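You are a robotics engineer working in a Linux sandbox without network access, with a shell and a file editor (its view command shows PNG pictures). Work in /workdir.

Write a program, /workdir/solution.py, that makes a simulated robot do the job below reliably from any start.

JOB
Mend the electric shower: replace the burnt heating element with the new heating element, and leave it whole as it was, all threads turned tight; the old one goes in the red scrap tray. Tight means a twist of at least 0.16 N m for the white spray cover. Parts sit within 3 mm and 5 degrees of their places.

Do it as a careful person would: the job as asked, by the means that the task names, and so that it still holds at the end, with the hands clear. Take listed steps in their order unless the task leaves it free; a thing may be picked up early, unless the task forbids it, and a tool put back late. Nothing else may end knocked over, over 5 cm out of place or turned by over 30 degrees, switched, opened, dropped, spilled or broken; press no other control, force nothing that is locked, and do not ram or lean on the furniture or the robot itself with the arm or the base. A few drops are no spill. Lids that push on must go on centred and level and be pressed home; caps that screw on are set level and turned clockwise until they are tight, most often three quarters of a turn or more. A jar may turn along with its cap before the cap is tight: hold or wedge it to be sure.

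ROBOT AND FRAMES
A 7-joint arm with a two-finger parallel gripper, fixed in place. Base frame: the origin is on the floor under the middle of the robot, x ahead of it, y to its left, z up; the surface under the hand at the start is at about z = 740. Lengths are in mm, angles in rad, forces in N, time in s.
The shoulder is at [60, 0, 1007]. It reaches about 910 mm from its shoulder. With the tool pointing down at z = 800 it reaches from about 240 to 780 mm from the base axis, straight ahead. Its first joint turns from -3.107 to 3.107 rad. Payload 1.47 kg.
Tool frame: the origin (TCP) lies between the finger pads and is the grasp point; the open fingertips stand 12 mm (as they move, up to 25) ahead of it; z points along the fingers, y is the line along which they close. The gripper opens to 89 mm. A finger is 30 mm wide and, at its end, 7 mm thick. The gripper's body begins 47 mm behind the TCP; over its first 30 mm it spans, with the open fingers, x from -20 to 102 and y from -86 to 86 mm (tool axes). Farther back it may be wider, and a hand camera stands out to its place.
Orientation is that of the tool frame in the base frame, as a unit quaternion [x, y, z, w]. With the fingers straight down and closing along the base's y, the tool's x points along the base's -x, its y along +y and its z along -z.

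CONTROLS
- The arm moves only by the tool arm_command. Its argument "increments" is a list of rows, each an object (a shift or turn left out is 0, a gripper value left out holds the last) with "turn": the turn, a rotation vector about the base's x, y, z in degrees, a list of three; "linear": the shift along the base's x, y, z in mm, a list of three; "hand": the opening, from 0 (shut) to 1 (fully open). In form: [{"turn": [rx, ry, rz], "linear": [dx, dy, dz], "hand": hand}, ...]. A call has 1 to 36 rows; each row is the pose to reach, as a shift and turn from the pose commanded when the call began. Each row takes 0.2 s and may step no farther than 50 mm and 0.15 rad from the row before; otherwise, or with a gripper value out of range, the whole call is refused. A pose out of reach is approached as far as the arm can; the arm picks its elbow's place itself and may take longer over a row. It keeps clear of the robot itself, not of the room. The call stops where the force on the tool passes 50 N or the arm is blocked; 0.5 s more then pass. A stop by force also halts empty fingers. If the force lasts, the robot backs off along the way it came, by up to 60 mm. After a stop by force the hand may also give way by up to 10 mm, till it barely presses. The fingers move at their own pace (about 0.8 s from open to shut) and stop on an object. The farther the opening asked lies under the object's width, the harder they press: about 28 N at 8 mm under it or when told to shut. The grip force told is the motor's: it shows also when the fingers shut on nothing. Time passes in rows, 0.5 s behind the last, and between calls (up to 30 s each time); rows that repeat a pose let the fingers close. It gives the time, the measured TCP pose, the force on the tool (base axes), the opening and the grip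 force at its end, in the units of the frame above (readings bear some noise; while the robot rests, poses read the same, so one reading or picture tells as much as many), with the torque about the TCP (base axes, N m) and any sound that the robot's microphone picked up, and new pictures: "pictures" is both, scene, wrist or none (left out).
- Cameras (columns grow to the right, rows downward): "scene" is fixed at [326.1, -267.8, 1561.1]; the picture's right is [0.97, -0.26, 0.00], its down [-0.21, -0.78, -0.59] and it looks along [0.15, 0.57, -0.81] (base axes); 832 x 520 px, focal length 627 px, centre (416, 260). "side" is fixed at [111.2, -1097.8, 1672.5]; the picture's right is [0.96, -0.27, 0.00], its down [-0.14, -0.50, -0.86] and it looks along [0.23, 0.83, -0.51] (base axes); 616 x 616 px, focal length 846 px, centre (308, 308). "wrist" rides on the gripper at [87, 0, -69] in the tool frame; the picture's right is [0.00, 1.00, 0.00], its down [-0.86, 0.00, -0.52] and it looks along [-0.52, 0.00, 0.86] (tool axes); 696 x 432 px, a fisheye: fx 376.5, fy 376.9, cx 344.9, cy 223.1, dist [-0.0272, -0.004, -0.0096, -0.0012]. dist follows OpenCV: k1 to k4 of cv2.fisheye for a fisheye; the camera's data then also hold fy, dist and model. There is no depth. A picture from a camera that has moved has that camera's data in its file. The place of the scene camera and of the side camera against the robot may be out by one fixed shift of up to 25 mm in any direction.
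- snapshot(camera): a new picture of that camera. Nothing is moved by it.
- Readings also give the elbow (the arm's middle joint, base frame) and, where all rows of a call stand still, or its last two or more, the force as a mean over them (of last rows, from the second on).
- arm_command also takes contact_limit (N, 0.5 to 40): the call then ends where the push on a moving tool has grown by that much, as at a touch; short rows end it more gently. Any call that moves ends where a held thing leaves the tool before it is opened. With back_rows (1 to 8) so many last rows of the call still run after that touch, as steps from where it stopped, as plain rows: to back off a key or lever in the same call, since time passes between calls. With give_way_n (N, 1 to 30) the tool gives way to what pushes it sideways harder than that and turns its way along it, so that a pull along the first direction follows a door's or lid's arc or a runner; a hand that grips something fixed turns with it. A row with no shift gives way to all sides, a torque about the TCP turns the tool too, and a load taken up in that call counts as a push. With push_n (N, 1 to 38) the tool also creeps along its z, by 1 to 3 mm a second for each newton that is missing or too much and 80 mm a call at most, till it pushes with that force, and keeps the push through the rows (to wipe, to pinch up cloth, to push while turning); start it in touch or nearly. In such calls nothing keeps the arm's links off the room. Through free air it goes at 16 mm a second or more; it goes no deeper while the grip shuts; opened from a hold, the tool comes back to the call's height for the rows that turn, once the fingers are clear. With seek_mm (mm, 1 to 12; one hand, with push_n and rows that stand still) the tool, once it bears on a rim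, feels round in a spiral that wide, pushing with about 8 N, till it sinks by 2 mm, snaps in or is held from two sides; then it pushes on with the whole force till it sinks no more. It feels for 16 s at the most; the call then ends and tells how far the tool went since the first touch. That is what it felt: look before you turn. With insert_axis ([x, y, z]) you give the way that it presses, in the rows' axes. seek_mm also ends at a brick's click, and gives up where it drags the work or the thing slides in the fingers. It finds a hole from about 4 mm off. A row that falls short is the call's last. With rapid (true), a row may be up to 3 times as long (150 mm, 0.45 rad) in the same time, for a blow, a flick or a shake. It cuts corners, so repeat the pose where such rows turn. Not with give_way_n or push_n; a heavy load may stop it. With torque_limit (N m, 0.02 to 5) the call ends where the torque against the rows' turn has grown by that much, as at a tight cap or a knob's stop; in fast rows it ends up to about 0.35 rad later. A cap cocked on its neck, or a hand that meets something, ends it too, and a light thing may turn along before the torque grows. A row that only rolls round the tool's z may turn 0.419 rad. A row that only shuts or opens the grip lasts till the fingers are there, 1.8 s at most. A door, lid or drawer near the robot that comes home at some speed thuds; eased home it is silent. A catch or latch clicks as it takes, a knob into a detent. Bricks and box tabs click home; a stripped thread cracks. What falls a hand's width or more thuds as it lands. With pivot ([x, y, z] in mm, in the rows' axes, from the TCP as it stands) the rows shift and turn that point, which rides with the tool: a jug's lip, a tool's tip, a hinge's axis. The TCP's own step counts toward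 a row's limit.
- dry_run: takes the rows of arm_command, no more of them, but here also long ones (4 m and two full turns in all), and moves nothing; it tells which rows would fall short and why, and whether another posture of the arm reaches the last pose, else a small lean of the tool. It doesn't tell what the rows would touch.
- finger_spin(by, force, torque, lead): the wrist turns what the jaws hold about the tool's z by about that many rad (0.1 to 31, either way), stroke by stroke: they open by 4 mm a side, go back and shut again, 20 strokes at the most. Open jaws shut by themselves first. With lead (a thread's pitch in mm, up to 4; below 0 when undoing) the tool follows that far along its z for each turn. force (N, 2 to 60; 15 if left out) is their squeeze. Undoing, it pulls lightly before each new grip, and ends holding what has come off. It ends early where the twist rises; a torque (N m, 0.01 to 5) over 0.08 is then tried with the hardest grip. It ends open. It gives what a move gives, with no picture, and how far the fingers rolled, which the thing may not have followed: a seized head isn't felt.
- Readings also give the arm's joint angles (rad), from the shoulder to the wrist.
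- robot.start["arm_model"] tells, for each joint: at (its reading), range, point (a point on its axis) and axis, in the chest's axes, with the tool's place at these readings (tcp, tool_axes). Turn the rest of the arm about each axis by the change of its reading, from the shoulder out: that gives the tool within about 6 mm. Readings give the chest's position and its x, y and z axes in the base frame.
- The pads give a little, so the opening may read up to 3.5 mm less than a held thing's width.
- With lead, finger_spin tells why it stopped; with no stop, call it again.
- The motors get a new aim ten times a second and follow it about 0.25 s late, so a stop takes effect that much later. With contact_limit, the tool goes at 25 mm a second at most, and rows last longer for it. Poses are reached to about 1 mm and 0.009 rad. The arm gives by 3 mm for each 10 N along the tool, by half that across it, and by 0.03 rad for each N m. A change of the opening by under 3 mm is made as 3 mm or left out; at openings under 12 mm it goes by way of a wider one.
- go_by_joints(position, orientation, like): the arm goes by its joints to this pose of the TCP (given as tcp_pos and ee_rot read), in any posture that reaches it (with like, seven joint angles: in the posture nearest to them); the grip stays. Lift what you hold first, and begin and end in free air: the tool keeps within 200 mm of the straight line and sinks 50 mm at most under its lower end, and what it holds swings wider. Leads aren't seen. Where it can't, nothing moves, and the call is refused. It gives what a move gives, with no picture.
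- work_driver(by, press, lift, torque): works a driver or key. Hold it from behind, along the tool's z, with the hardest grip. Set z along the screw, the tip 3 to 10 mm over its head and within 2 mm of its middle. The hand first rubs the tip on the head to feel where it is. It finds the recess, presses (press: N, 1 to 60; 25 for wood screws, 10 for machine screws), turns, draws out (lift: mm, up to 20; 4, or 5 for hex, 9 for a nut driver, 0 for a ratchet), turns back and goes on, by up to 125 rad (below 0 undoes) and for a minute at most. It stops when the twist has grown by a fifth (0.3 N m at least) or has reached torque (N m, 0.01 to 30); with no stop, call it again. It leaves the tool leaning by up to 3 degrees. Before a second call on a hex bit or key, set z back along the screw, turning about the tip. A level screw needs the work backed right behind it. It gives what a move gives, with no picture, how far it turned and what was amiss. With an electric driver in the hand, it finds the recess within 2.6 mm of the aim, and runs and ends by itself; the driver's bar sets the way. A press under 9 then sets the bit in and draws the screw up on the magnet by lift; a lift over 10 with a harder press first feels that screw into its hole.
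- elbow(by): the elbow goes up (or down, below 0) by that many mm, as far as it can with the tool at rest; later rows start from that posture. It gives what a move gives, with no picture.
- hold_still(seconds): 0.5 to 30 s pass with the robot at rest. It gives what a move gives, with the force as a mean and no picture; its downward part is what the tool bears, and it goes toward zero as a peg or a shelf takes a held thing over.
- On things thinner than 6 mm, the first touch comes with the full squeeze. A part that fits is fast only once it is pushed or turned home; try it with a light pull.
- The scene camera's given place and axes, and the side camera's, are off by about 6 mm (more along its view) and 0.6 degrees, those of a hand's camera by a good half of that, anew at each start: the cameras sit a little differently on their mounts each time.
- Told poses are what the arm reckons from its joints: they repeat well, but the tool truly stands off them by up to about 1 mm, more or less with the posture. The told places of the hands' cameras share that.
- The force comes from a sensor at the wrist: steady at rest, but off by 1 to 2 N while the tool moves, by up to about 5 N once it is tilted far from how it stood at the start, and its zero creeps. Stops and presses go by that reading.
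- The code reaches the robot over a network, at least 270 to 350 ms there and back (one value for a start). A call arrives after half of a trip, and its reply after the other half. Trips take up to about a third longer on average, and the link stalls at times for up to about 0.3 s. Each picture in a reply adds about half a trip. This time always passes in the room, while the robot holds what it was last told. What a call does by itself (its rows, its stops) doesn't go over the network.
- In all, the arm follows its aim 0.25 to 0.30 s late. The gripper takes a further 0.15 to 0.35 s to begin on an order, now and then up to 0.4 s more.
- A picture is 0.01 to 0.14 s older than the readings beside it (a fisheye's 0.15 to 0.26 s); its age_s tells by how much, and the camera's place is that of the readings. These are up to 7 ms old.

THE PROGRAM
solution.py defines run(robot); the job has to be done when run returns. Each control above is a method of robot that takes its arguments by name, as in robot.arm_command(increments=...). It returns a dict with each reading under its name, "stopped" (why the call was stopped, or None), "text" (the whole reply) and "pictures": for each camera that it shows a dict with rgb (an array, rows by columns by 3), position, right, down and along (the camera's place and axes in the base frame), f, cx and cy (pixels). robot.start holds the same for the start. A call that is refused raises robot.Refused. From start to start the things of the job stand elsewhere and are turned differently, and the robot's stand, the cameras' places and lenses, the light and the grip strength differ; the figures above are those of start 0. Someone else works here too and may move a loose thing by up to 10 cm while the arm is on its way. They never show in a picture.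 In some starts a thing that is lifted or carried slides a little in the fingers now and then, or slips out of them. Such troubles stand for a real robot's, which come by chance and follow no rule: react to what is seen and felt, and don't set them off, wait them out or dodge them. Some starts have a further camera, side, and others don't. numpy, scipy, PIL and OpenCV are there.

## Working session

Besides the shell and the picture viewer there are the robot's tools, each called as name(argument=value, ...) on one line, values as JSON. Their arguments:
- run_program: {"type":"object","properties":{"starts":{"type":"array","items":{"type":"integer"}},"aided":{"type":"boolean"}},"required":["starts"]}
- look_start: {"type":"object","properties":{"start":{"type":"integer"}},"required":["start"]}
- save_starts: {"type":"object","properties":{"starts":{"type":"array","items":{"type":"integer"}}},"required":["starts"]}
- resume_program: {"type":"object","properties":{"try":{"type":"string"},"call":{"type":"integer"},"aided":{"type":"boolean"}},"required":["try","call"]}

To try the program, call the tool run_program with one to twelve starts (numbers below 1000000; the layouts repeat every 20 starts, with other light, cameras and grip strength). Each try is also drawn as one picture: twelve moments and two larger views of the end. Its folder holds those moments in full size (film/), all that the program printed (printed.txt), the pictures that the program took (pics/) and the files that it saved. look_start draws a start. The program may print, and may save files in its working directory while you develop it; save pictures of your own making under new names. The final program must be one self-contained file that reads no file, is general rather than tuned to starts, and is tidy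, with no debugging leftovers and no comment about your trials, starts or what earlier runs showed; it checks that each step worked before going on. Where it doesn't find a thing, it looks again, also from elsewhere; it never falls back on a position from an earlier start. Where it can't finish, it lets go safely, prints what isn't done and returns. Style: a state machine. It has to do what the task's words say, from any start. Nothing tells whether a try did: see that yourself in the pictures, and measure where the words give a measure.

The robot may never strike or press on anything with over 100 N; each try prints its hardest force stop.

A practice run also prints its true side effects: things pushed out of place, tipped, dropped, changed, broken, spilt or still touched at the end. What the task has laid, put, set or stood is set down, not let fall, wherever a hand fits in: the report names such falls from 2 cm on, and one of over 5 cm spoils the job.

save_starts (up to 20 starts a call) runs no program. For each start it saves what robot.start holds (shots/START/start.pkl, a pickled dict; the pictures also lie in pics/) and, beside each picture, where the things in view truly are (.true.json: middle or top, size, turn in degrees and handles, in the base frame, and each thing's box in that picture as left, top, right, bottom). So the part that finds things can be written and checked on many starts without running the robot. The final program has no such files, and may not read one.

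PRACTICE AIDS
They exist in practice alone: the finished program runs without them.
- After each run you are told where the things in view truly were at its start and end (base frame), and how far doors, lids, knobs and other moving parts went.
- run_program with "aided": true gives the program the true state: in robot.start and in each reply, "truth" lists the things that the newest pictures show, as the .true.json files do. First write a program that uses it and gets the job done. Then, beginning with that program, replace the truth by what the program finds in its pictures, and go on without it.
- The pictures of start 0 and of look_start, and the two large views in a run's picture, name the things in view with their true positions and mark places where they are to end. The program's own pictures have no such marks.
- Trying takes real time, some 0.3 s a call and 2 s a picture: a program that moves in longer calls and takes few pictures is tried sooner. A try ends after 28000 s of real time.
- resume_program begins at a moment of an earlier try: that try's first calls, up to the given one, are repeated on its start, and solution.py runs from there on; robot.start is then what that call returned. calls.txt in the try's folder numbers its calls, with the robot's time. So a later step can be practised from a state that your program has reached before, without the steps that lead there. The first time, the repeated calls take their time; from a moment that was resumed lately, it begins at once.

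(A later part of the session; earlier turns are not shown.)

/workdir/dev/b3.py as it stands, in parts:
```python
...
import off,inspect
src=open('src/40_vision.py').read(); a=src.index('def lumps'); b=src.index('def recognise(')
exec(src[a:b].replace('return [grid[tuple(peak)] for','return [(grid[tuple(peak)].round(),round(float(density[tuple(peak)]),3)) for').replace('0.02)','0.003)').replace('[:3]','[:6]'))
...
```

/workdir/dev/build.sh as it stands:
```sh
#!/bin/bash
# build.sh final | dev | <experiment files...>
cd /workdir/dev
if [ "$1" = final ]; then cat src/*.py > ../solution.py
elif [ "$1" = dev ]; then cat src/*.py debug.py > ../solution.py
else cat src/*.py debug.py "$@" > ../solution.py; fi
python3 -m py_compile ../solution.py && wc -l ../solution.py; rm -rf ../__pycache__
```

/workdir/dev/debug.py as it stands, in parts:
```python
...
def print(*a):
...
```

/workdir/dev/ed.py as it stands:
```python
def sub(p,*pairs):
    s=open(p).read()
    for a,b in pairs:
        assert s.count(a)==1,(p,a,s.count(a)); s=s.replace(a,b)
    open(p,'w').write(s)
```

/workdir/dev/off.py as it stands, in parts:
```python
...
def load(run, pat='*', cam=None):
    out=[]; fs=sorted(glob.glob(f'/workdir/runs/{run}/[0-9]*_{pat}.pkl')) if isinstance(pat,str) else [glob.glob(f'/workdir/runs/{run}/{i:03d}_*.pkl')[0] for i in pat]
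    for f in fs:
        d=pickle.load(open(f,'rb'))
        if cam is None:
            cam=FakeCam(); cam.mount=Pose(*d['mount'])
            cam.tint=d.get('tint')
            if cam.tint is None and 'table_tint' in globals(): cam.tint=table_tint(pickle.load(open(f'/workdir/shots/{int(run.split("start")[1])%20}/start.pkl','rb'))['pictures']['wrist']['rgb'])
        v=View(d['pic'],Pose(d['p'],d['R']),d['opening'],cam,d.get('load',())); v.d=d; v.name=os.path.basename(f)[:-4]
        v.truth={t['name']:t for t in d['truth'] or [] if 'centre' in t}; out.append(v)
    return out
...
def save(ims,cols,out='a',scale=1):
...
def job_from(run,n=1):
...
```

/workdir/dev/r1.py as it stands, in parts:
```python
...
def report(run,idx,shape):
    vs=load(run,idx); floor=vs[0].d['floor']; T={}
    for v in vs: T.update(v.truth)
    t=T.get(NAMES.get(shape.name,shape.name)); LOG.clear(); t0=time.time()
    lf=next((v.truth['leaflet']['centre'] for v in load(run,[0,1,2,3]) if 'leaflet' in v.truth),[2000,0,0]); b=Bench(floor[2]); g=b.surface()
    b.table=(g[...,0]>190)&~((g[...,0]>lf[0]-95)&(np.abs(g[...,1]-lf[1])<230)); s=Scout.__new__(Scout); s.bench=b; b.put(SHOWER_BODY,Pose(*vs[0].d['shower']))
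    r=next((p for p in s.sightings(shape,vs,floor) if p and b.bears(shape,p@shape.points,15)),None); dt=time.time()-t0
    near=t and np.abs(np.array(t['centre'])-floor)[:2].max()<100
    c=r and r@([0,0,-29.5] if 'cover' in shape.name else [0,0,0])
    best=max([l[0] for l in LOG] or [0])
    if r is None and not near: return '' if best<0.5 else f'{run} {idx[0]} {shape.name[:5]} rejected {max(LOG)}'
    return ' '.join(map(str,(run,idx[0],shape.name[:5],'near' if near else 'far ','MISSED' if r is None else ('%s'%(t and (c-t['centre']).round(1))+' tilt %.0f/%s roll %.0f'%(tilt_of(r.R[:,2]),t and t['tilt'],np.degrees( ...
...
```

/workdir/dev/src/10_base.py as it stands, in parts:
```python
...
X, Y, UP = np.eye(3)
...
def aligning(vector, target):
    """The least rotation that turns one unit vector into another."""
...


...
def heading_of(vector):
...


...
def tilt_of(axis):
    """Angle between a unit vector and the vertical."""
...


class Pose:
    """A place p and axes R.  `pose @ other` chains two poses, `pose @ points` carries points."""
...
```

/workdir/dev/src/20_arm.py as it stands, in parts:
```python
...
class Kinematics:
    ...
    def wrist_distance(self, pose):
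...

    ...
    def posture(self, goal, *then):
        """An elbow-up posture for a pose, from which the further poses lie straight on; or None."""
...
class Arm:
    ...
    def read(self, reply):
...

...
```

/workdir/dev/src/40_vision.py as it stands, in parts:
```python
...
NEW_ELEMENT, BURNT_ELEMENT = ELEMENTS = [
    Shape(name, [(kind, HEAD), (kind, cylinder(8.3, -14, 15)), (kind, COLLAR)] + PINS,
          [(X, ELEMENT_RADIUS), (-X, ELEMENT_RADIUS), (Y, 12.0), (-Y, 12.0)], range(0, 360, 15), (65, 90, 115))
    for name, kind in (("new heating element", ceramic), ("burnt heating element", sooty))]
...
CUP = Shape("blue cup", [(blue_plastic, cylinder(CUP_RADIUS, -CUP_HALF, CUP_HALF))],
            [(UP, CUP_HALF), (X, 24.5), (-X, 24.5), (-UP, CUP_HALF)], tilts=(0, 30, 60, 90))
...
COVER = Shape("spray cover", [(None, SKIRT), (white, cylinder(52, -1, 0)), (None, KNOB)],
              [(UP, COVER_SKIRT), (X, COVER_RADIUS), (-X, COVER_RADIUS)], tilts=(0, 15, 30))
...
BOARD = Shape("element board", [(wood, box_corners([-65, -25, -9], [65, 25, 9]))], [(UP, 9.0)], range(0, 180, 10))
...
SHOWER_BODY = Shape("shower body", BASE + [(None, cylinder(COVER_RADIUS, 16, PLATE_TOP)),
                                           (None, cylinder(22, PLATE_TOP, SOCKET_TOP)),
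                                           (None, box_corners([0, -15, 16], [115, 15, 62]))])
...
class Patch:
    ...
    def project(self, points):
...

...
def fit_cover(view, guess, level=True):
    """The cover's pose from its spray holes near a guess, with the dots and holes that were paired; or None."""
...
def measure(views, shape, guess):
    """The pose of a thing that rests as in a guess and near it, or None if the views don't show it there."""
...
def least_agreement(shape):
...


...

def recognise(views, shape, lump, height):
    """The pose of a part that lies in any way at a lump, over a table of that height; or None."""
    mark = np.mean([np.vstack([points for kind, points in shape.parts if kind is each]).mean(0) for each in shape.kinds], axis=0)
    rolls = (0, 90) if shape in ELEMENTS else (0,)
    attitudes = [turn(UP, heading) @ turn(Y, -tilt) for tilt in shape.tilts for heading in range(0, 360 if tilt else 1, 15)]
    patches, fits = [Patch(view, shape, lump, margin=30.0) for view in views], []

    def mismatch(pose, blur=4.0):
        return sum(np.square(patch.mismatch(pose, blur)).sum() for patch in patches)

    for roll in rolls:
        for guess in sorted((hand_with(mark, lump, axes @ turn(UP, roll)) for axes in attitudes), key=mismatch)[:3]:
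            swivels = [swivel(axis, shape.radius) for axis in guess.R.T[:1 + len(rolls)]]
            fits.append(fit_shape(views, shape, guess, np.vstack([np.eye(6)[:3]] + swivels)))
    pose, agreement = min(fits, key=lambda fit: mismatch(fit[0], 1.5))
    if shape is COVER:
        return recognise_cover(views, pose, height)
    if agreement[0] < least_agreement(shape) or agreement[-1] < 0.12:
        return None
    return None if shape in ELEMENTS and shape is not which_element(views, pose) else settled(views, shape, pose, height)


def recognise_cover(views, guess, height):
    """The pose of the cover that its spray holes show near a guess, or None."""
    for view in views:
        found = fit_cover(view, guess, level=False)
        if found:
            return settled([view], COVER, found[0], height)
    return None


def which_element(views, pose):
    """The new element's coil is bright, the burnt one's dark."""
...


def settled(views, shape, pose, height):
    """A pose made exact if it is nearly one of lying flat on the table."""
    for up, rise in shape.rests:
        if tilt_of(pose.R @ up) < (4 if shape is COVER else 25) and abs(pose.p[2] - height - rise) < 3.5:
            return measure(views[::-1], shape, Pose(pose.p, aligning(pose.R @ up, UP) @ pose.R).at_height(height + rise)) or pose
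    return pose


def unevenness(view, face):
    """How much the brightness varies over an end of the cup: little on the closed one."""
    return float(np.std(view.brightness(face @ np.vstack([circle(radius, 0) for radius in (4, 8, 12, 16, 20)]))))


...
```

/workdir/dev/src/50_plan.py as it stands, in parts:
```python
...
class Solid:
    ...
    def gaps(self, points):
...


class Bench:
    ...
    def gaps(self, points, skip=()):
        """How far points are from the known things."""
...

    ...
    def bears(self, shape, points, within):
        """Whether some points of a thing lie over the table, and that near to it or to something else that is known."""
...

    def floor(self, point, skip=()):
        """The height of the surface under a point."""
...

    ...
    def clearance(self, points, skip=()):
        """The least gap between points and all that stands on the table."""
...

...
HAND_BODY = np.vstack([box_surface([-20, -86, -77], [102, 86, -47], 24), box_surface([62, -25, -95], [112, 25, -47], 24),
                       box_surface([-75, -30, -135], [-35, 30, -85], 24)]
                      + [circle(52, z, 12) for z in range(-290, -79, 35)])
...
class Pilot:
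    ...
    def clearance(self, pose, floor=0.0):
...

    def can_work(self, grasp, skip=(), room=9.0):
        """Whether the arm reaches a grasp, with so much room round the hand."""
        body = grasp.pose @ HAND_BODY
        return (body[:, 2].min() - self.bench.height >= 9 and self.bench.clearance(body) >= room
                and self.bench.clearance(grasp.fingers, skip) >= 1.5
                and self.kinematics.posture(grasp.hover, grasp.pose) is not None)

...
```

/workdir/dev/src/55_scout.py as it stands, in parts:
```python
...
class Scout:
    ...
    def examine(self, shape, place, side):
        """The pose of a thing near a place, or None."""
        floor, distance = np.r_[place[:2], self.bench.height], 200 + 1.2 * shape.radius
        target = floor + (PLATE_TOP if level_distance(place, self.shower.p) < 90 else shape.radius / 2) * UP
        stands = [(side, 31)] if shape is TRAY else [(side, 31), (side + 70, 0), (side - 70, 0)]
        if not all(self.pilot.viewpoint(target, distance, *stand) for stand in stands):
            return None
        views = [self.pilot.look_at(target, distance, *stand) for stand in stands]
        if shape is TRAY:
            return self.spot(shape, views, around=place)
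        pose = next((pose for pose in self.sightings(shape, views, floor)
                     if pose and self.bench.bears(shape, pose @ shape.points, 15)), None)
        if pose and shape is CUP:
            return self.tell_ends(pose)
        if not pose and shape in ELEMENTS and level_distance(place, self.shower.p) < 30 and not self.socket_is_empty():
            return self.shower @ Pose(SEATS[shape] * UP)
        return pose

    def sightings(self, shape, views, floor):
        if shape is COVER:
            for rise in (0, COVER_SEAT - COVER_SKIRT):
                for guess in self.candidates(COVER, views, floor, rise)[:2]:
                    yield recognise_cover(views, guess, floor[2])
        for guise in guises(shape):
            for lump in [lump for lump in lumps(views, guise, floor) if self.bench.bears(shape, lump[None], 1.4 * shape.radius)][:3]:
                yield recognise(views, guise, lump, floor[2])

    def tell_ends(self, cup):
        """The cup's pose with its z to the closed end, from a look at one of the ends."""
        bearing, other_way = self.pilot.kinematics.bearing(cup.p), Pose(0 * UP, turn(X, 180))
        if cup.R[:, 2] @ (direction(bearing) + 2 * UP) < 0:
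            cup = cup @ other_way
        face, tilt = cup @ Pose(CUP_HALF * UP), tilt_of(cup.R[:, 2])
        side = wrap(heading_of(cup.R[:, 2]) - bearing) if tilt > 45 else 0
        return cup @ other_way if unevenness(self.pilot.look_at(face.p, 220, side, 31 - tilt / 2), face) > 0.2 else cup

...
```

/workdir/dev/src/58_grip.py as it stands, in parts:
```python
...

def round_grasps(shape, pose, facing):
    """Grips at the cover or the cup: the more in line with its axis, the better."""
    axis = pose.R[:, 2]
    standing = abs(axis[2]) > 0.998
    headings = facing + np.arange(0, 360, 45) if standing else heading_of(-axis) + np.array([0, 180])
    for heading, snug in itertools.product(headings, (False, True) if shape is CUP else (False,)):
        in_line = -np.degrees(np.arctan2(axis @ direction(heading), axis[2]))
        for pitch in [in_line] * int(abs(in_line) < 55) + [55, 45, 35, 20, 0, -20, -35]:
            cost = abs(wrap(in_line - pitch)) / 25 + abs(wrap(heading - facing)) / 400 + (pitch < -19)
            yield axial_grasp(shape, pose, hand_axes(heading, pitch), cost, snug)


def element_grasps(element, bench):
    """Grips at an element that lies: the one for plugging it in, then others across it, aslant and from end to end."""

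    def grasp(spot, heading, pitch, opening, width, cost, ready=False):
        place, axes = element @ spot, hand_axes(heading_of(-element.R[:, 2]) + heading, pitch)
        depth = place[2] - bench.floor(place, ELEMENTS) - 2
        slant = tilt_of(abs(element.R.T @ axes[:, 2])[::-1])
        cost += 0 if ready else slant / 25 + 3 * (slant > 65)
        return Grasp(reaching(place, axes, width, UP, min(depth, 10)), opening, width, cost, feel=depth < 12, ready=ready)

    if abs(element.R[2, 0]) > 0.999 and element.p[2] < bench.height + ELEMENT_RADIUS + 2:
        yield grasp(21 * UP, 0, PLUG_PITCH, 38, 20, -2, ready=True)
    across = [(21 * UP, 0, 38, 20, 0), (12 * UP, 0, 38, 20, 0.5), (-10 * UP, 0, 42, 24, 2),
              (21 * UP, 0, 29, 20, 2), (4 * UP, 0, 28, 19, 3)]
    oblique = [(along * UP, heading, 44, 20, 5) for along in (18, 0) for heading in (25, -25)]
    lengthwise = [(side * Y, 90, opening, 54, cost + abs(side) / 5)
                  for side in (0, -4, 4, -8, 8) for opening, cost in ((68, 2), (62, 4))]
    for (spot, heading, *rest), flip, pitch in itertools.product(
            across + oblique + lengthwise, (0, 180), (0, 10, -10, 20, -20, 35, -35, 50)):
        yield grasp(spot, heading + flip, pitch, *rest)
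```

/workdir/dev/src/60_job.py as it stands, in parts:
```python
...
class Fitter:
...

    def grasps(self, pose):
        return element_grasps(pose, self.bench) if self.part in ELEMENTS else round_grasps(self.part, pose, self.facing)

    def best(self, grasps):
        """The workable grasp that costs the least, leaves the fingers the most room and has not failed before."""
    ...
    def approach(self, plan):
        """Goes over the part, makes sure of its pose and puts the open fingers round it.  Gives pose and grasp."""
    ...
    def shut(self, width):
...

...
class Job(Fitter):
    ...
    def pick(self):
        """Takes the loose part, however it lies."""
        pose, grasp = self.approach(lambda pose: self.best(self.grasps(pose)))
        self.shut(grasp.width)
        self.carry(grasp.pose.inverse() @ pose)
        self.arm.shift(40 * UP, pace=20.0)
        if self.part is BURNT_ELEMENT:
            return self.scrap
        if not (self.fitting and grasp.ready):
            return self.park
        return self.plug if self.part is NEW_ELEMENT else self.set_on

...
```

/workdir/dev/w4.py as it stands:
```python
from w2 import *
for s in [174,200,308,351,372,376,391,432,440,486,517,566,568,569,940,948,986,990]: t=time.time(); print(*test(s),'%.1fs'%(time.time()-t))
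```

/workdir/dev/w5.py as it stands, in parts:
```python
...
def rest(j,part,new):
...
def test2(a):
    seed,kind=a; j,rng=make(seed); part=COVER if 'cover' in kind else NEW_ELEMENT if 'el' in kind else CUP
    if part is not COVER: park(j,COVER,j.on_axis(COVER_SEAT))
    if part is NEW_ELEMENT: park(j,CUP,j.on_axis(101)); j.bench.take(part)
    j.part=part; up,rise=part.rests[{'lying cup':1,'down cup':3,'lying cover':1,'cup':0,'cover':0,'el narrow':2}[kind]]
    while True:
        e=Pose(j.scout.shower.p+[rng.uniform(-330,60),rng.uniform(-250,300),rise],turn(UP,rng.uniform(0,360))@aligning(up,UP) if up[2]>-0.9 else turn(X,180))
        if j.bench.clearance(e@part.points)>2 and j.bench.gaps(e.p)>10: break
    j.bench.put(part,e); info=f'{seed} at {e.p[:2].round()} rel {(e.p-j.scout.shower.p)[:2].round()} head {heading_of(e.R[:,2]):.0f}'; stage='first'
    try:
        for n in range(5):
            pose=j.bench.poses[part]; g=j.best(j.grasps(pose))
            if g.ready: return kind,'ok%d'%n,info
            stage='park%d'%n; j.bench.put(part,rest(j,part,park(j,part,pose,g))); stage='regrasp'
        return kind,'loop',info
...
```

```bash
cd /workdir/dev; python3 - <<'E'
from ed import sub
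s=open('src/40_vision.py').read(); a=s.index('def settled('); b=s.index('def unevenness')
s=s[:a]+s[b:]; open('src/40_vision.py','w').write(s)
sub('src/40_vision.py',
('''def recognise(views, shape, lump, height):
    """The pose of a part that lies in any way at a lump, over a table of that height; or None."""''','''def recognise(views, shape, lump):
    """The pose of a part that lies in any way at a lump, or None."""'''),
('''        return recognise_cover(views, pose, height)
    if agreement[0] < least_agreement(shape) or agreement[-1] < 0.12:
        return None
    return None if shape in ELEMENTS and shape is not which_element(views, pose) else settled(views, shape, pose, height)


def recognise_cover(views, guess, height):
    """The pose of the cover that its spray holes show near a guess, or None."""
    for view in views:
        found = fit_cover(view, guess, level=False)
        if found:
            return settled([view], COVER, found[0], height)
    return None
''','''        return recognise_cover(views, pose)
    fits_well = agreement[0] > least_agreement(shape) and agreement[-1] > 0.12
    return pose if fits_well and (shape not in ELEMENTS or shape is which_element(views, pose)) else None


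def recognise_cover(views, guess):
    """The pose of the cover that its spray holes show near a guess, or None."""
    return next((found[0] for found in (fit_cover(view, guess, level=False) for view in views) if found), None)
'''))
sub('src/55_scout.py',
('''        pose = next((pose for pose in self.sightings(shape, views, floor)
                     if pose and self.bench.bears(shape, pose @ shape.points, 15)), None)
''','''        poses = (self.settled(shape, views, pose) for pose in self.sightings(shape, views, floor) if pose)
        pose = next((pose for pose in poses if self.bench.bears(shape, pose @ shape.points, 15)), None)
'''),
("recognise_cover(views, guess, floor[2])","recognise_cover(views, guess)"),("recognise(views, guise, lump, floor[2])","recognise(views, guise, lump)"),
('''    def sightings(self, shape, views, floor):
''','''    def sightings(self, shape, views, floor):
        """For each likely place in the views: the pose of the thing there, or None."""
'''),
('''    def tell_ends(self, cup):''','''    def settled(self, shape, views, pose):
        """A pose made exact if it is nearly one of lying flat on the table, or if nothing is near to prop the thing up."""
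        up, rise = min(shape.rests, key=lambda rest: tilt_of(pose.R @ rest[0]))
        slant, above = tilt_of(pose.R @ up), pose.p[2] - self.bench.height - rise
        alone = self.bench.gaps(pose @ shape.points * [1, 1, 0], [shape]).min() > 10
        if slant < (4 if shape is COVER and up[2] else 25) and -20 < above < (20 if alone else 3.5):
            flat = Pose(pose.p - above * UP, aligning(pose.R @ up, UP) @ pose.R)
            return measure(views[::-1], shape, flat) or pose
        return pose

    def tell_ends(self, cup):'''))
sub('r1.py',("next((p for p in s.sightings(shape,vs,floor) if p and b.bears","next((p for p in (s.settled(shape,vs,p) for p in s.sightings(shape,vs,floor) if p) if b.bears"))
E
OMP_NUM_THREADS=1 timeout 570 python3 r1.py 040_start5:16 040_start16:35 036_start6:32  | grep -v rejected | cut -c1-100; ./build.sh dev
```

```text
040_start5 16 spray near [0.1 0.2 0.4] tilt 0/0 roll 0 0  0s [ 0.16 -0.13  0.13]
040_start16 35 new h near [-0.3  0.6  1.2] tilt 90/94 roll 90 0.77 [0.77, 0.67] 10s [0.27 0.2  0.25]
036_start6 32 new h near [-1.5 -1.4  0.1] tilt 90/90 roll 0 0.82 [0.82, 0.54] 4s [0.31 0.39 0.44]
1800 ../solution.py
```

run_program(starts=[421,429,434,427,422,425,426,432,437,438], aided=true)

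```text
start 421: the program ran to its end; ended at 714 s after 315 calls; force stops 0; side effects: none; picture: runs/043_start421/film.png
truly, at the start (base frame, mm): new heating element middle [618.0, 488.0, 749.0], turned 41.0 degrees; white spray cover middle [570.0, 350.0, 850.0], turned -90.0 degrees; red scrap tray top [441.0, 206.0, 744.0], turned -123.0 degrees; red scrap tray middle [441.0, 206.0, 754.0], turned -123.0 degrees
truly, at the end (base frame, mm): new heating element middle [570.0, 350.0, 838.0], turned 91.0 degrees; white spray cover middle [570.0, 350.0, 850.0], turned 153.0 degrees; burnt heating element middle [445.0, 215.0, 753.0], turned 148.0 degrees; red scrap tray top [441.0, 206.0, 744.0], turned -123.0 degrees; red scrap tray middle [441.0, 206.0, 754.0], turned -123.0 degrees; element board middle [510.0, 540.0, 749.0], turned -90.0 degrees; leaflet middle [813.0, 429.0, 873.0], turned -85.0 degrees
The shower is mended.

start 429: the program ran to its end; ended at 439 s after 184 calls; force stops 0; side effects: none; picture: runs/043_start429/film.png
truly, at the start (base frame, mm): new heating element middle [541.0, 152.0, 749.0], turned 85.0 degrees; white spray cover middle [570.0, 50.0, 850.0], turned -90.0 degrees; red scrap tray top [626.0, -150.0, 744.0], turned -75.0 degrees; red scrap tray middle [626.0, -150.0, 754.0], turned -75.0 degrees
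truly, at the end (base frame, mm): new heating element middle [541.0, 152.0, 749.0], turned 85.0 degrees; blue chamber cup middle [318.0, 270.0, 771.0], turned -90.0 degrees; white spray cover middle [419.0, -170.0, 787.0], turned 172.0 degrees; burnt heating element middle [629.0, -160.0, 753.0], turned 15.0 degrees; red scrap tray top [626.0, -150.0, 744.0], turned -75.0 degrees; element board middle [510.0, 240.0, 749.0], turned -90.0 degrees; red scrap tray middle [626.0, -150.0, 754.0], turned -75.0 degrees; leaflet middle [785.0, 385.0, 873.0], turned -91.0 degrees
!! 3 pick: there is no room for the hand with the new heating element | p [569. 120. 888.] op 89 call 151
!! 3 pick: there is no room for the hand with the new heating element | p [568. 119. 890.] op 89 call 160
!! 3 pick: there is no room for the hand with the new heating element | p [568. 118. 889.] op 89 call 172
!! 3 pick: there is no room for the hand with the new heating element | p [568. 118. 890.] op 89 call 181
Stopped: there is no room for the hand with the new heating element.  Not done: plugging the new heating element in; putting the blue cup back on; screwing the spray cover on tight

start 434: the program ran to its end; ended at 740 s after 321 calls; force stops 0; side effects: none; picture: runs/043_start434/film.png
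truly, at the start (base frame, mm): new heating element middle [594.0, 604.0, 749.0], turned -46.0 degrees; white spray cover middle [570.0, 400.0, 850.0], turned -90.0 degrees; red scrap tray top [521.0, 170.0, 744.0], turned -87.0 degrees; red scrap tray middle [521.0, 170.0, 754.0], turned -87.0 degrees
truly, at the end (base frame, mm): new heating element middle [570.0, 400.0, 838.0], turned 91.0 degrees; white spray cover middle [570.0, 400.0, 850.0], turned 147.0 degrees; burnt heating element middle [521.0, 161.0, 753.0], turned 3.0 degrees; red scrap tray top [521.0, 170.0, 744.0], turned -87.0 degrees; element board middle [510.0, 590.0, 749.0], turned -90.0 degrees; red scrap tray middle [521.0, 170.0, 754.0], turned -87.0 degrees; leaflet middle [845.0, 591.0, 873.0], turned -86.0 degrees
The shower is mended.

start 427: the program ran to its end; ended at 726 s after 314 calls; force stops 0; side effects: none; picture: runs/043_start427/film.png
truly, at the start (base frame, mm): new heating element middle [618.0, 399.0, 749.0], turned 88.0 degrees; white spray cover middle [570.0, 300.0, 850.0], turned -90.0 degrees; red scrap tray top [559.0, 86.0, 744.0], turned -123.0 degrees
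truly, at the end (base frame, mm): new heating element middle [570.0, 300.0, 838.0], turned 90.0 degrees; white spray cover middle [570.0, 300.0, 850.0], turned 156.0 degrees; burnt heating element middle [560.0, 80.0, 753.0], turned -29.0 degrees; red scrap tray top [559.0, 87.0, 744.0], turned -123.0 degrees; element board middle [510.0, 490.0, 749.0], turned -90.0 degrees; red scrap tray middle [559.0, 87.0, 754.0], turned -123.0 degrees; leaflet middle [809.0, 599.0, 873.0], turned -81.0 degrees
!! 1 park: the part has slipped from the fingers | p [361. 470. 831.] op 39 call 104
The shower is mended.

start 422: the program ran to its end; ended at 735 s after 323 calls; force stops 0; side effects: none; picture: runs/043_start422/film.png
truly, at the start (base frame, mm): new heating element middle [470.0, 303.0, 749.0], turned -178.0 degrees; white spray cover middle [570.0, 250.0, 850.0], turned -90.0 degrees; red scrap tray top [484.0, 68.0, 744.0], turned -55.0 degrees; element board middle [510.0, 440.0, 749.0], turned -90.0 degrees
truly, at the end (base frame, mm): new heating element middle [570.0, 250.0, 838.0], turned 92.0 degrees; white spray cover middle [570.0, 250.0, 850.0], turned 159.0 degrees; burnt heating element middle [489.0, 61.0, 753.0], turned 35.0 degrees; red scrap tray top [484.0, 68.0, 744.0], turned -55.0 degrees; red scrap tray middle [484.0, 68.0, 754.0], turned -55.0 degrees; element board middle [510.0, 440.0, 749.0], turned -90.0 degrees; leaflet middle [843.0, 413.0, 873.0], turned -79.0 degrees
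The shower is mended.

start 425: the program ran to its end; ended at 757 s after 339 calls; force stops 0; side effects: none; picture: runs/043_start425/film.png
truly, at the start (base frame, mm): new heating element middle [432.0, 463.0, 749.0], turned 164.0 degrees; white spray cover middle [570.0, 250.0, 850.0], turned -90.0 degrees; red scrap tray top [531.0, -6.0, 744.0], turned -58.0 degrees; red scrap tray middle [531.0, -6.0, 754.0], turned -58.0 degrees
truly, at the end (base frame, mm): new heating element middle [570.0, 250.0, 838.0], turned 91.0 degrees; white spray cover middle [570.0, 250.0, 850.0], turned 153.0 degrees; burnt heating element middle [536.0, -10.0, 753.0], turned 31.0 degrees; red scrap tray top [531.0, -6.0, 744.0], turned -58.0 degrees; element board middle [510.0, 440.0, 749.0], turned -90.0 degrees; red scrap tray middle [531.0, -6.0, 754.0], turned -58.0 degrees; leaflet middle [818.0, 508.0, 873.0], turned -97.0 degrees
!! 3 pick: the part has slipped from the fingers | p [437. 483. 806.] op 0 call 157
The shower is mended.

start 426: the program ran to its end; ended at 665 s after 291 calls; force stops 0; side effects: none; picture: runs/043_start426/film.png
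truly, at the start (base frame, mm): new heating element middle [434.0, 400.0, 749.0], turned -102.0 degrees; white spray cover middle [570.0, 250.0, 850.0], turned -90.0 degrees; red scrap tray top [527.0, 59.0, 744.0], turned -125.0 degrees
truly, at the end (base frame, mm): new heating element middle [570.0, 250.0, 838.0], turned 90.0 degrees; white spray cover middle [570.0, 250.0, 850.0], turned 162.0 degrees; burnt heating element middle [524.0, 50.0, 753.0], turned -35.0 degrees; red scrap tray top [527.0, 59.0, 744.0], turned -125.0 degrees; red scrap tray middle [527.0, 59.0, 754.0], turned -125.0 degrees; element board middle [510.0, 440.0, 749.0], turned -90.0 degrees; leaflet middle [853.0, 424.0, 873.0], turned -91.0 degrees
The shower is mended.

start 432: the program ran to its end; ended at 635 s after 280 calls; force stops 0; side effects: none; picture: runs/043_start432/film.png
truly, at the start (base frame, mm): new heating element middle [599.0, 438.0, 749.0], turned -119.0 degrees; white spray cover middle [570.0, 250.0, 850.0], turned -90.0 degrees; red scrap tray top [417.0, 95.0, 744.0], turned -122.0 degrees; red scrap tray middle [417.0, 95.0, 754.0], turned -122.0 degrees
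truly, at the end (base frame, mm): new heating element middle [570.0, 250.0, 838.0], turned 90.0 degrees; white spray cover middle [570.0, 250.0, 850.0], turned 160.0 degrees; burnt heating element middle [423.0, 106.0, 753.0], turned 148.0 degrees; red scrap tray top [417.0, 95.0, 744.0], turned -122.0 degrees; element board middle [510.0, 440.0, 749.0], turned -90.0 degrees; red scrap tray middle [417.0, 95.0, 754.0], turned -122.0 degrees; leaflet middle [849.0, 430.0, 873.0], turned -82.0 degrees
The shower is mended.

start 437: the program ran to its end; ended at 663 s after 300 calls; force stops 0; side effects: none; picture: runs/043_start437/film.png
truly, at the start (base frame, mm): new heating element middle [457.0, 364.0, 749.0], turned -32.0 degrees; white spray cover middle [570.0, 350.0, 850.0], turned -90.0 degrees; red scrap tray top [580.0, 101.0, 744.0], turned -57.0 degrees
truly, at the end (base frame, mm): new heating element middle [570.0, 350.0, 838.0], turned 90.0 degrees; white spray cover middle [570.0, 350.0, 850.0], turned 150.0 degrees; burnt heating element middle [585.0, 98.0, 753.0], turned 33.0 degrees; red scrap tray top [580.0, 101.0, 744.0], turned -57.0 degrees; element board middle [510.0, 540.0, 749.0], turned -90.0 degrees; red scrap tray middle [580.0, 101.0, 754.0], turned -57.0 degrees; leaflet middle [788.0, 628.0, 873.0], turned -78.0 degrees
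The shower is mended.

start 438: the program ran to its end; ended at 695 s after 305 calls; force stops 0; side effects: none; picture: runs/043_start438/film.png
truly, at the start (base frame, mm): new heating element middle [435.0, 387.0, 749.0], turned -11.0 degrees; white spray cover middle [570.0, 250.0, 850.0], turned -90.0 degrees; red scrap tray top [471.0, 55.0, 744.0], turned -100.0 degrees; red scrap tray middle [471.0, 55.0, 754.0], turned -100.0 degrees
truly, at the end (base frame, mm): new heating element middle [570.0, 250.0, 838.0], turned 91.0 degrees; white spray cover middle [570.0, 250.0, 850.0], turned 144.0 degrees; burnt heating element middle [468.0, 45.0, 753.0], turned -10.0 degrees; red scrap tray top [471.0, 55.0, 744.0], turned -100.0 degrees; element board middle [510.0, 440.0, 749.0], turned -90.0 degrees; red scrap tray middle [471.0, 55.0, 754.0], turned -100.0 degrees; leaflet middle [771.0, 449.0, 873.0], turned -82.0 degrees
The shower is mended.
```

```bash
cd /workdir/dev; cat > w6.py <<'E'
from off import *
j=job_from(sys.argv[1],int(sys.argv[2])); pose=j.bench.poses[j.part]; k=j.arm.kinematics
for s,p in j.bench.poses.items(): print(s.name,p.p,round(heading_of(p.R[:,0]),1),round(heading_of(p.R[:,2]),1))
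rows=[]
for g in j.grasps(pose):
    body=g.pose@HAND_BODY; f=j.bench.clearance(g.fingers,[j.part])
    rows.append((g.cost-min(f,8),g.cost,np.degrees(np.arcsin(g.pose.R[2,0])),heading_of(np.cross(g.pose.R[:,1],-UP)),g.opening,body[:,2].min()-j.bench.height,j.bench.clearance(body),f,k.wrist_distance(g.hover),k.posture(g.hover,g.pose) is not None))
print('rank cost pitch head open low body fingers wrist ik')
for r in sorted(rows,key=lambda r:-r[7])[:int(sys.argv[3])]: print(' '.join('%6.1f'%x for x in r))
vs=[v for v in load(sys.argv[1]) if 'examine' in v.name][-3:]; ims=[]
for v in vs:
    im=cv2.resize(v.rgb,None,fx=3,fy=3)
    for s in (SHOWER_BODY,BOARD,NEW_ELEMENT):
        for _,pts in s.parts: cv2.polylines(im,[cv2.convexHull((v.project(j.bench.poses[s]@pts)*3+1).astype(np.int32))],True,(255,255,0),1)
    x,y=(v.project(pose.p)*3).astype(int); ims.append(im[max(y-220,0):y+220,max(x-220,0):x+220])
save(ims,3)
E
OMP_NUM_THREADS=1 python3 w6.py 043_start429 1 14; grep -A3 "examined.*new" ../runs/043_start429/log.txt | grep examined | cut -c1-150
```

```text
robot's column [ 60.1   -0.01 740.3 ] 0.0 0.0
shower body [570.18  49.33 740.3 ] 0.2 0.0
scrap tray [ 625.49 -151.05  754.3 ] 105.2 0.0
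element board [510.02 239.03 749.3 ] 90.0 0.0
new heating element [540.92 151.7  749.3 ] 143.3 -5.7
spray cover [ 419.23 -170.14  817.57] 0.3 -103.6
blue cup [320.24 270.02 770.71] -0.2 94.9
burnt heating element [ 628.73 -161.1   758.31] 117.6 -74.1
rank cost pitch head open low body fingers wrist ik
   3.4    4.2   35.0  -95.7   68.0   54.9   32.0    0.8  577.9    1.0
   3.4    4.2  -35.0   84.3   68.0    2.6   -9.7    0.8  577.9    1.0
   4.4    4.8   50.0  -95.7   68.0   24.6    6.6    0.4  605.4    1.0
   6.0    6.2   35.0  -95.7   62.0   54.9   32.0    0.2  577.9    1.0
   6.0    6.2  -35.0   84.3   62.0    2.6   -9.7    0.2  577.9    1.0
   6.1    6.0   50.0  -95.7   62.0   24.6    6.6   -0.1  607.9    1.0
   4.1    4.0   50.0  -95.7   68.0   24.6    6.6   -0.1  607.9    1.0
   4.9    4.8   50.0  -95.7   68.0   24.6    6.6   -0.1  610.5    1.0
   6.9    6.8   50.0  -95.7   62.0   24.6    6.6   -0.1  610.5    1.0
   5.1    4.8    0.0  -95.7   62.0   70.6   -8.4   -0.3  509.8    1.0
   5.1    4.8    0.0   84.3   62.0   70.6   26.6   -0.3  509.8    1.0
   7.4    7.0   35.0  -95.7   62.0   54.9   32.0   -0.4  580.3    1.0
   7.4    7.0  -35.0   84.3   62.0    2.6   -9.7   -0.4  580.3    1.0
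   7.3    6.8   50.0  -95.7   62.0   24.6    6.6   -0.5  605.4    1.0
   examined 26 new heating element at [540.9 151.7 749.3] tilt 90.0 err [-0.1 -0.3  0.3] (yaw 85.0 tilt 90) agree [0.71 0.49]
   examined 29 new heating element at [541.  152.1 749.3] tilt 90.0 err [-0.   0.1  0.3] (yaw 85.0 tilt 90) agree [0.76 0.5 ]
   examined 32 new heating element at [541.  151.8 749.3] tilt 90.0 err [ 0.  -0.2  0.3] (yaw 85.0 tilt 90) agree [0.71 0.49]
   examined 35 new heating element at [541.2 152.  749.3] tilt 90.0 err [ 0.2 -0.   0.3] (yaw 85.0 tilt 90) agree [0.71 0.51]
```

View /workdir/tmp/a.png

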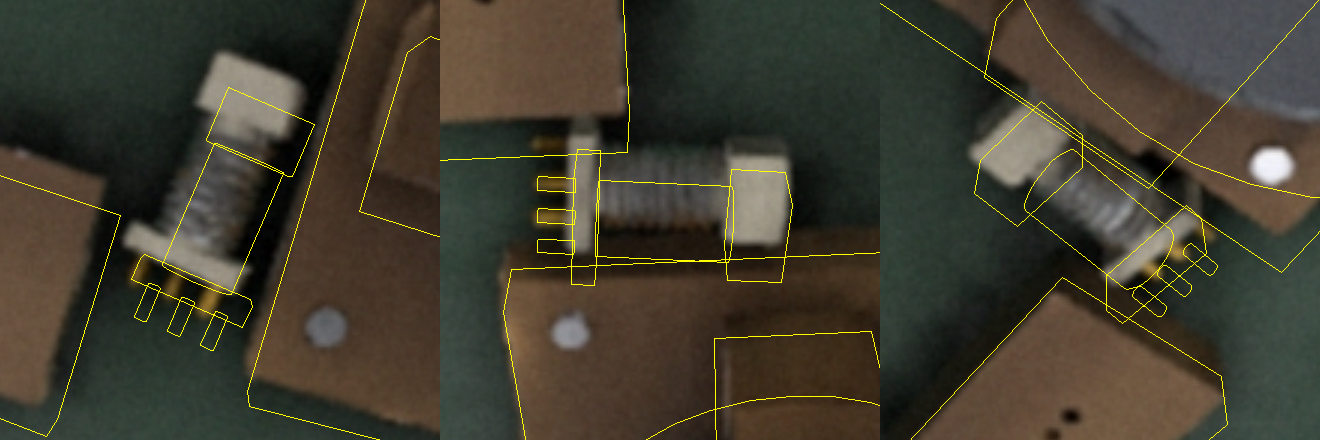

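```bash
cd /workdir/dev; python3 - <<'E'
from ed import sub
sub('src/58_grip.py',
('''def element_grasps(element, bench):
    """Grips at an element that lies: the one for plugging it in, then others across it, aslant and from end to end."""
''','''def element_grasps(element, bench, crowded):
    """Grips at an element that lies: the one for plugging it in, then others across it and from end to end.

    Where it is crowded, also narrower ones, and askew ones that turn it into line as they shut."""
'''),
('''    across = [(21 * UP, 0, 38, 20, 0), (12 * UP, 0, 38, 20, 0.5), (-10 * UP, 0, 42, 24, 2),
              (21 * UP, 0, 29, 20, 2), (4 * UP, 0, 28, 19, 3)]
    oblique = [(along * UP, heading, 44, 20, 5) for along in (18, 0) for heading in (25, -25)]
    lengthwise = [(side * Y, 90, opening, 54, cost + abs(side) / 5)
                  for side in (0, -4, 4, -8, 8) for opening, cost in ((68, 2), (62, 4))]
    for (spot, heading, *rest), flip, pitch in itertools.product(
            across + oblique + lengthwise, (0, 180), (0, 10, -10, 20, -20, 35, -35, 50)):
''','''    kinds = [(21 * UP, 0, 38, 20, 0), (12 * UP, 0, 38, 20, 0.5), (0 * UP, 90, 68, 54, 2)]
    if crowded:
        kinds += [(-10 * UP, 0, 42, 24, 2), (21 * UP, 0, 29, 20, 2), (4 * UP, 0, 28, 19, 3)]
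        kinds += [(along * UP, skew, 44, 20, 5) for along in (18, 0) for skew in (25, -25)]
        kinds += [(side * Y, 90 + skew, opening, 54, cost + abs(side) / 5 + abs(skew) / 8)
                  for side in range(-8, 9, 2) for skew in range(-10, 11, 5) if abs(side) + abs(skew) / 2 < 10
                  for opening, cost in ((68, 2), (62, 4))]
    for (spot, heading, *rest), flip, pitch in itertools.product(kinds, (0, 180), (0, 10, -10, 20, -20, 35, -35, 50)):
'''),
('''def round_grasps(shape, pose, facing):''','''def round_grasps(shape, pose, facing, crowded):'''),
("(False, True) if shape is CUP else (False,))","{False, crowded and shape is CUP})"))
sub('src/60_job.py',
('''    def grasps(self, pose):
        return element_grasps(pose, self.bench) if self.part in ELEMENTS else round_grasps(self.part, pose, self.facing)
''','''    def grasps(self, pose, crowded=False):
        if self.part in ELEMENTS:
            return element_grasps(pose, self.bench, crowded)
        return round_grasps(self.part, pose, self.facing, crowded)

    def choose_grasp(self, pose):
        """A plain grasp if there is ample room for one, else the best of all."""
        with contextlib.suppress(Impasse):
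            grasp = self.best(self.grasps(pose))
            if self.bench.clearance(grasp.fingers, [self.part]) > 6 and not any(map(grasp.resembles, self.failed_grasps)):
                return grasp
        return self.best(self.grasps(pose, crowded=True))
'''),
("self.approach(lambda pose: self.best(self.grasps(pose)))","self.approach(self.choose_grasp)"))
sub('src/50_plan.py',("self.bench.clearance(grasp.fingers, skip) >= 1.5","self.bench.clearance(grasp.fingers, skip) >= 0"))
sub('off.py',("        if cam is None:\n","        if True:\n"))
sub('w6.py',("j.grasps(pose)","j.grasps(pose,True)"))
sub('w2.py',("g=j.best(j.grasps(pose))","g=j.choose_grasp(pose)"))
sub('w5.py',("g=j.best(j.grasps(pose))","g=j.choose_grasp(pose)"))
E
time OMP_NUM_THREADS=1 python3 w6.py 043_start429 1 10 | tail -11;  OMP_NUM_THREADS=1 python3 w4.py | cut -c1-150
```

```text
rank cost pitch head open low body fingers wrist ik
   1.2    5.0    0.0  -90.7   62.0   70.6   -8.4    3.8  509.0    1.0
   1.2    5.0    0.0   89.3   62.0   70.6   27.6    3.8  509.0    1.0
  -0.8    3.0    0.0  -90.7   68.0   70.6   -8.4    3.8  509.0    1.0
  -0.8    3.0    0.0   89.3   68.0   70.6   27.6    3.8  509.0    1.0
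   2.3    6.1    0.0  -85.7   62.0   70.6   -8.4    3.8  509.8    1.0
   2.3    6.1    0.0   94.3   62.0   70.6   27.6    3.8  509.8    1.0
   0.5    4.1    0.0  -85.7   68.0   70.6   -8.4    3.6  509.8    1.0
   0.5    4.1    0.0   94.3   68.0   70.6   27.6    3.6  509.8    1.0
   2.5    6.1  -10.0  -85.7   62.0   52.7  -20.5    3.5  500.8    1.0
   2.5    6.1   10.0   94.3   62.0   68.7   17.6    3.5  500.8    1.0
ok1 174 y 350.0 el [ 30. 190.] head 66 leaf [764. 663.] pitch 35 lean 0 open 68 cost 4.0 fingers 22.6 1.1s
ok1 200 y 150.0 el [ 33. 119.] head -139 leaf [778. 327.] pitch 10 lean 0 open 44 cost 5.4 fingers 4.0 1.2s
ok1 308 y 400.0 el [  7. 174.] head -18 leaf [844. 564.] pitch 20 lean 0 open 44 cost 5.8 fingers 21.5 1.5s
tight 351 y 350.0 el [-87.  84.] head -100 leaf [845. 521.] pitch 0 lean 0 open 68 cost 2.0 fingers 0.7 1.0s
ok1 372 y 350.0 el [ 42. 165.] head -41 leaf [772. 662.] pitch -20 lean 0 open 44 cost 5.8 fingers 24.0 2.2s
ok1 376 y 350.0 el [ -9. 118.] head -109 leaf [773. 565.] pitch 10 lean 0 open 28 cost 3.4 fingers 3.8 0.9s
ok1 391 y 400.0 el [  4. 125.] head 31 leaf [816. 584.] pitch 10 lean 0 open 44 cost 5.4 fingers 17.5 0.9s
ok1 432 y 350.0 el [-91.  94.] head -110 leaf [835. 549.] pitch -20 lean 0 open 28 cost 3.8 fingers 3.5 0.9s
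ok1 440 y 400.0 el [  7. 126.] head -65 leaf [841. 452.] pitch 20 lean 0 open 28 cost 3.8 fingers 8.0 0.9s
ok1 486 y 350.0 el [  2. 221.] head 148 leaf [805. 570.] pitch 35 lean 0 open 44 cost 6.4 fingers 14.0 0.9s
ok1 517 y 350.0 el [ 50. 153.] head -81 leaf [785. 618.] pitch 20 lean 0 open 68 cost 4.0 fingers 14.1 1.6s
ok1 566 y 400.0 el [ 44. 149.] head 101 leaf [796. 647.] pitch 20 lean 0 open 68 cost 4.0 fingers 16.2 1.1s
ok1 568 y 350.0 el [  3. 133.] head 17 leaf [810. 596.] pitch 10 lean 0 open 44 cost 5.4 fingers 18.0 1.0s
tight 569 y 300.0 el [ 48. 115.] head 31 leaf [770. 620.] pitch -10 lean 0 open 62 cost 6.0 fingers 0.9 1.1s
ok1 940 y 400.0 el [ 22. 143.] head -148 leaf [771. 477.] pitch 20 lean 0 open 44 cost 5.8 fingers 7.7 1.5s
ok1 948 y 400.0 el [-14. 129.] head 91 leaf [817. 620.] pitch 50 lean 0 open 62 cost 7.3 fingers 4.1 2.4s
tight 986 y 250.0 el [-95.  92.] head 43 leaf [833. 558.] pitch -10 lean 0 open 68 cost 3.8 fingers 1.2 1.2s
ok1 990 y -150.0 el [ 41. 143.] head 89 leaf [769. 117.] pitch -20 lean 0 open 44 cost 5.8 fingers 28.0 1.4s
real	0m5.092s
user	0m5.012s
sys	0m0.082s
```

View /workdir/tmp/a.png

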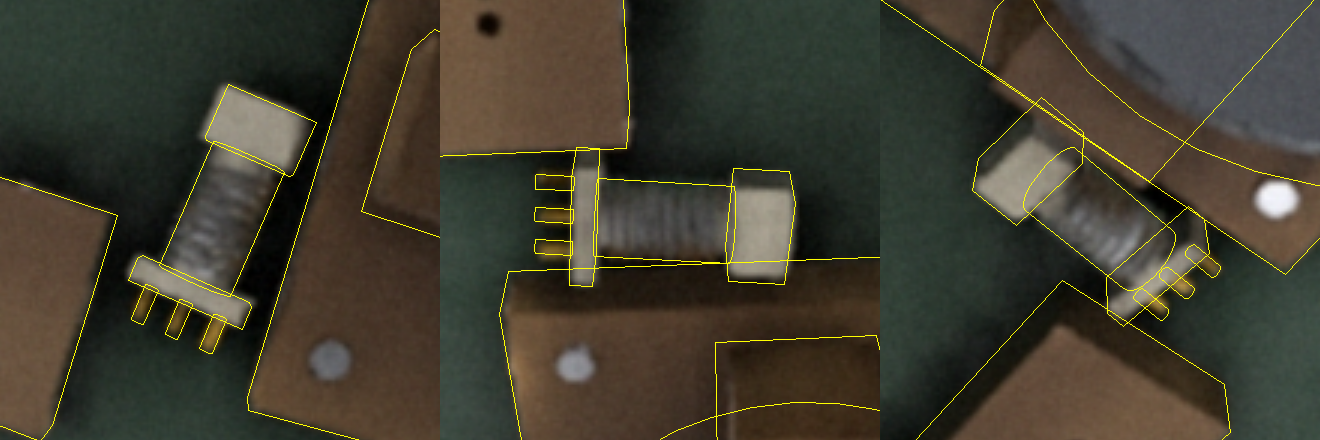

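```bash
cd /workdir/dev; ./build.sh dev; grep -E "^!!|HEARD|examined|UNWIND" ../runs/043_start427/log.txt ../runs/043_start425/log.txt -h | cut -c1-150
```

```text
1813 ../solution.py
   HEARD  pop t 256.6 call 103 [570.3 299.9 895.8]
!! 1 park: the part has slipped from the fingers | p [361. 470. 831.] op 39 call 104
   examined 21 blue cup at [355.4 481.6 771.5] tilt 0.0 err [0.4 0.6 0.5] (yaw -99.0 tilt 0) agree [0.91]
   HEARD  pop t 303.1 call 124 [570.1 299.7 890.3]
   examined 22 scrap tray at [560.2  85.5 754.5] tilt 0.0 err [ 1.2 -0.5  0.5] (yaw -123.0 tilt 0) agree [0.96]
   examined 23 scrap tray at [559.8  86.4 754.5] tilt 0.0 err [ 0.8 -0.6  0.5] (yaw -123.0 tilt 0) agree [0.89]
   examined 26 burnt heating element at [560.   79.8 753.3] tilt 90.3 err [ 0.  -0.2  0.3] (yaw -29.0 tilt 90) agree [0.69 0.24]
   examined 29 new heating element at [617.7 399.2 749.5] tilt 90.0 err [-0.3  0.2  0.5] (yaw 88.0 tilt 90) agree [0.75 0.56]
   UNWIND [ 477.3 -100.3  879.8] [ 1.29 -0.21 -1.51  2.32 -0.27  0.86 -0.94]
   examined 33 new heating element at [ 459.9 -130.9  749.5] tilt 90.0 err [-0.1 -0.9  0.5] (yaw -168.0 tilt 90) agree [0.8  0.55]
   HEARD  snap t 499.9 call 205 [571.2 300.7 889.5]
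   HEARD  snap t 557.7 call 237 [571.  299.9 896.4]
   HEARD  pop t 255.5 call 106 [569.8 250.1 895.3]
   HEARD  pop t 289.7 call 122 [569.8 249.7 890.3]
   examined 19 scrap tray at [530.9  -6.1 754.3] tilt 0.0 err [-0.1 -0.1  0.3] (yaw -58.0 tilt 0) agree [0.96]
   UNWIND [539.7 -20.7 836.6] [ 1.98 -1.36 -1.77  1.52 -0.5   1.62 -1.86]
   examined 20 scrap tray at [530.2  -6.4 754.3] tilt 0.0 err [-0.8 -0.4  0.3] (yaw -58.0 tilt 0) agree [0.89]
   examined 23 burnt heating element at [536.2 -10.5 756.4] tilt 80.9 err [ 0.2 -0.5  3.4] (yaw 31.0 tilt 90) agree [0.72 0.28]
   examined 26 new heating element at [431.7 462.8 749.3] tilt 90.0 err [-0.3 -0.2  0.3] (yaw 164.0 tilt 90) agree [0.76 0.56]
!! 3 pick: the part has slipped from the fingers | p [437. 483. 806.] op 0 call 157
   examined 30 new heating element at [432.3 473.9 749.3] tilt 90.0 err [-0.7 -0.1  0.3] (yaw 174.0 tilt 90) agree [0.75 0.53]
   examined 34 new heating element at [339.7 449.1 749.3] tilt 90.0 err [-0.3  0.1  0.3] (yaw -102.0 tilt 90) agree [0.75 0.57]
   HEARD  snap t 521.7 call 224 [571.3 249.3 889.2]
   UNWIND [ 400.  -149.3  835.2] [ 0.78 -0.27 -1.22  2.56 -0.39  0.71 -0.13]
   HEARD  snap t 589.7 call 260 [571.1 249.4 896.2]
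```

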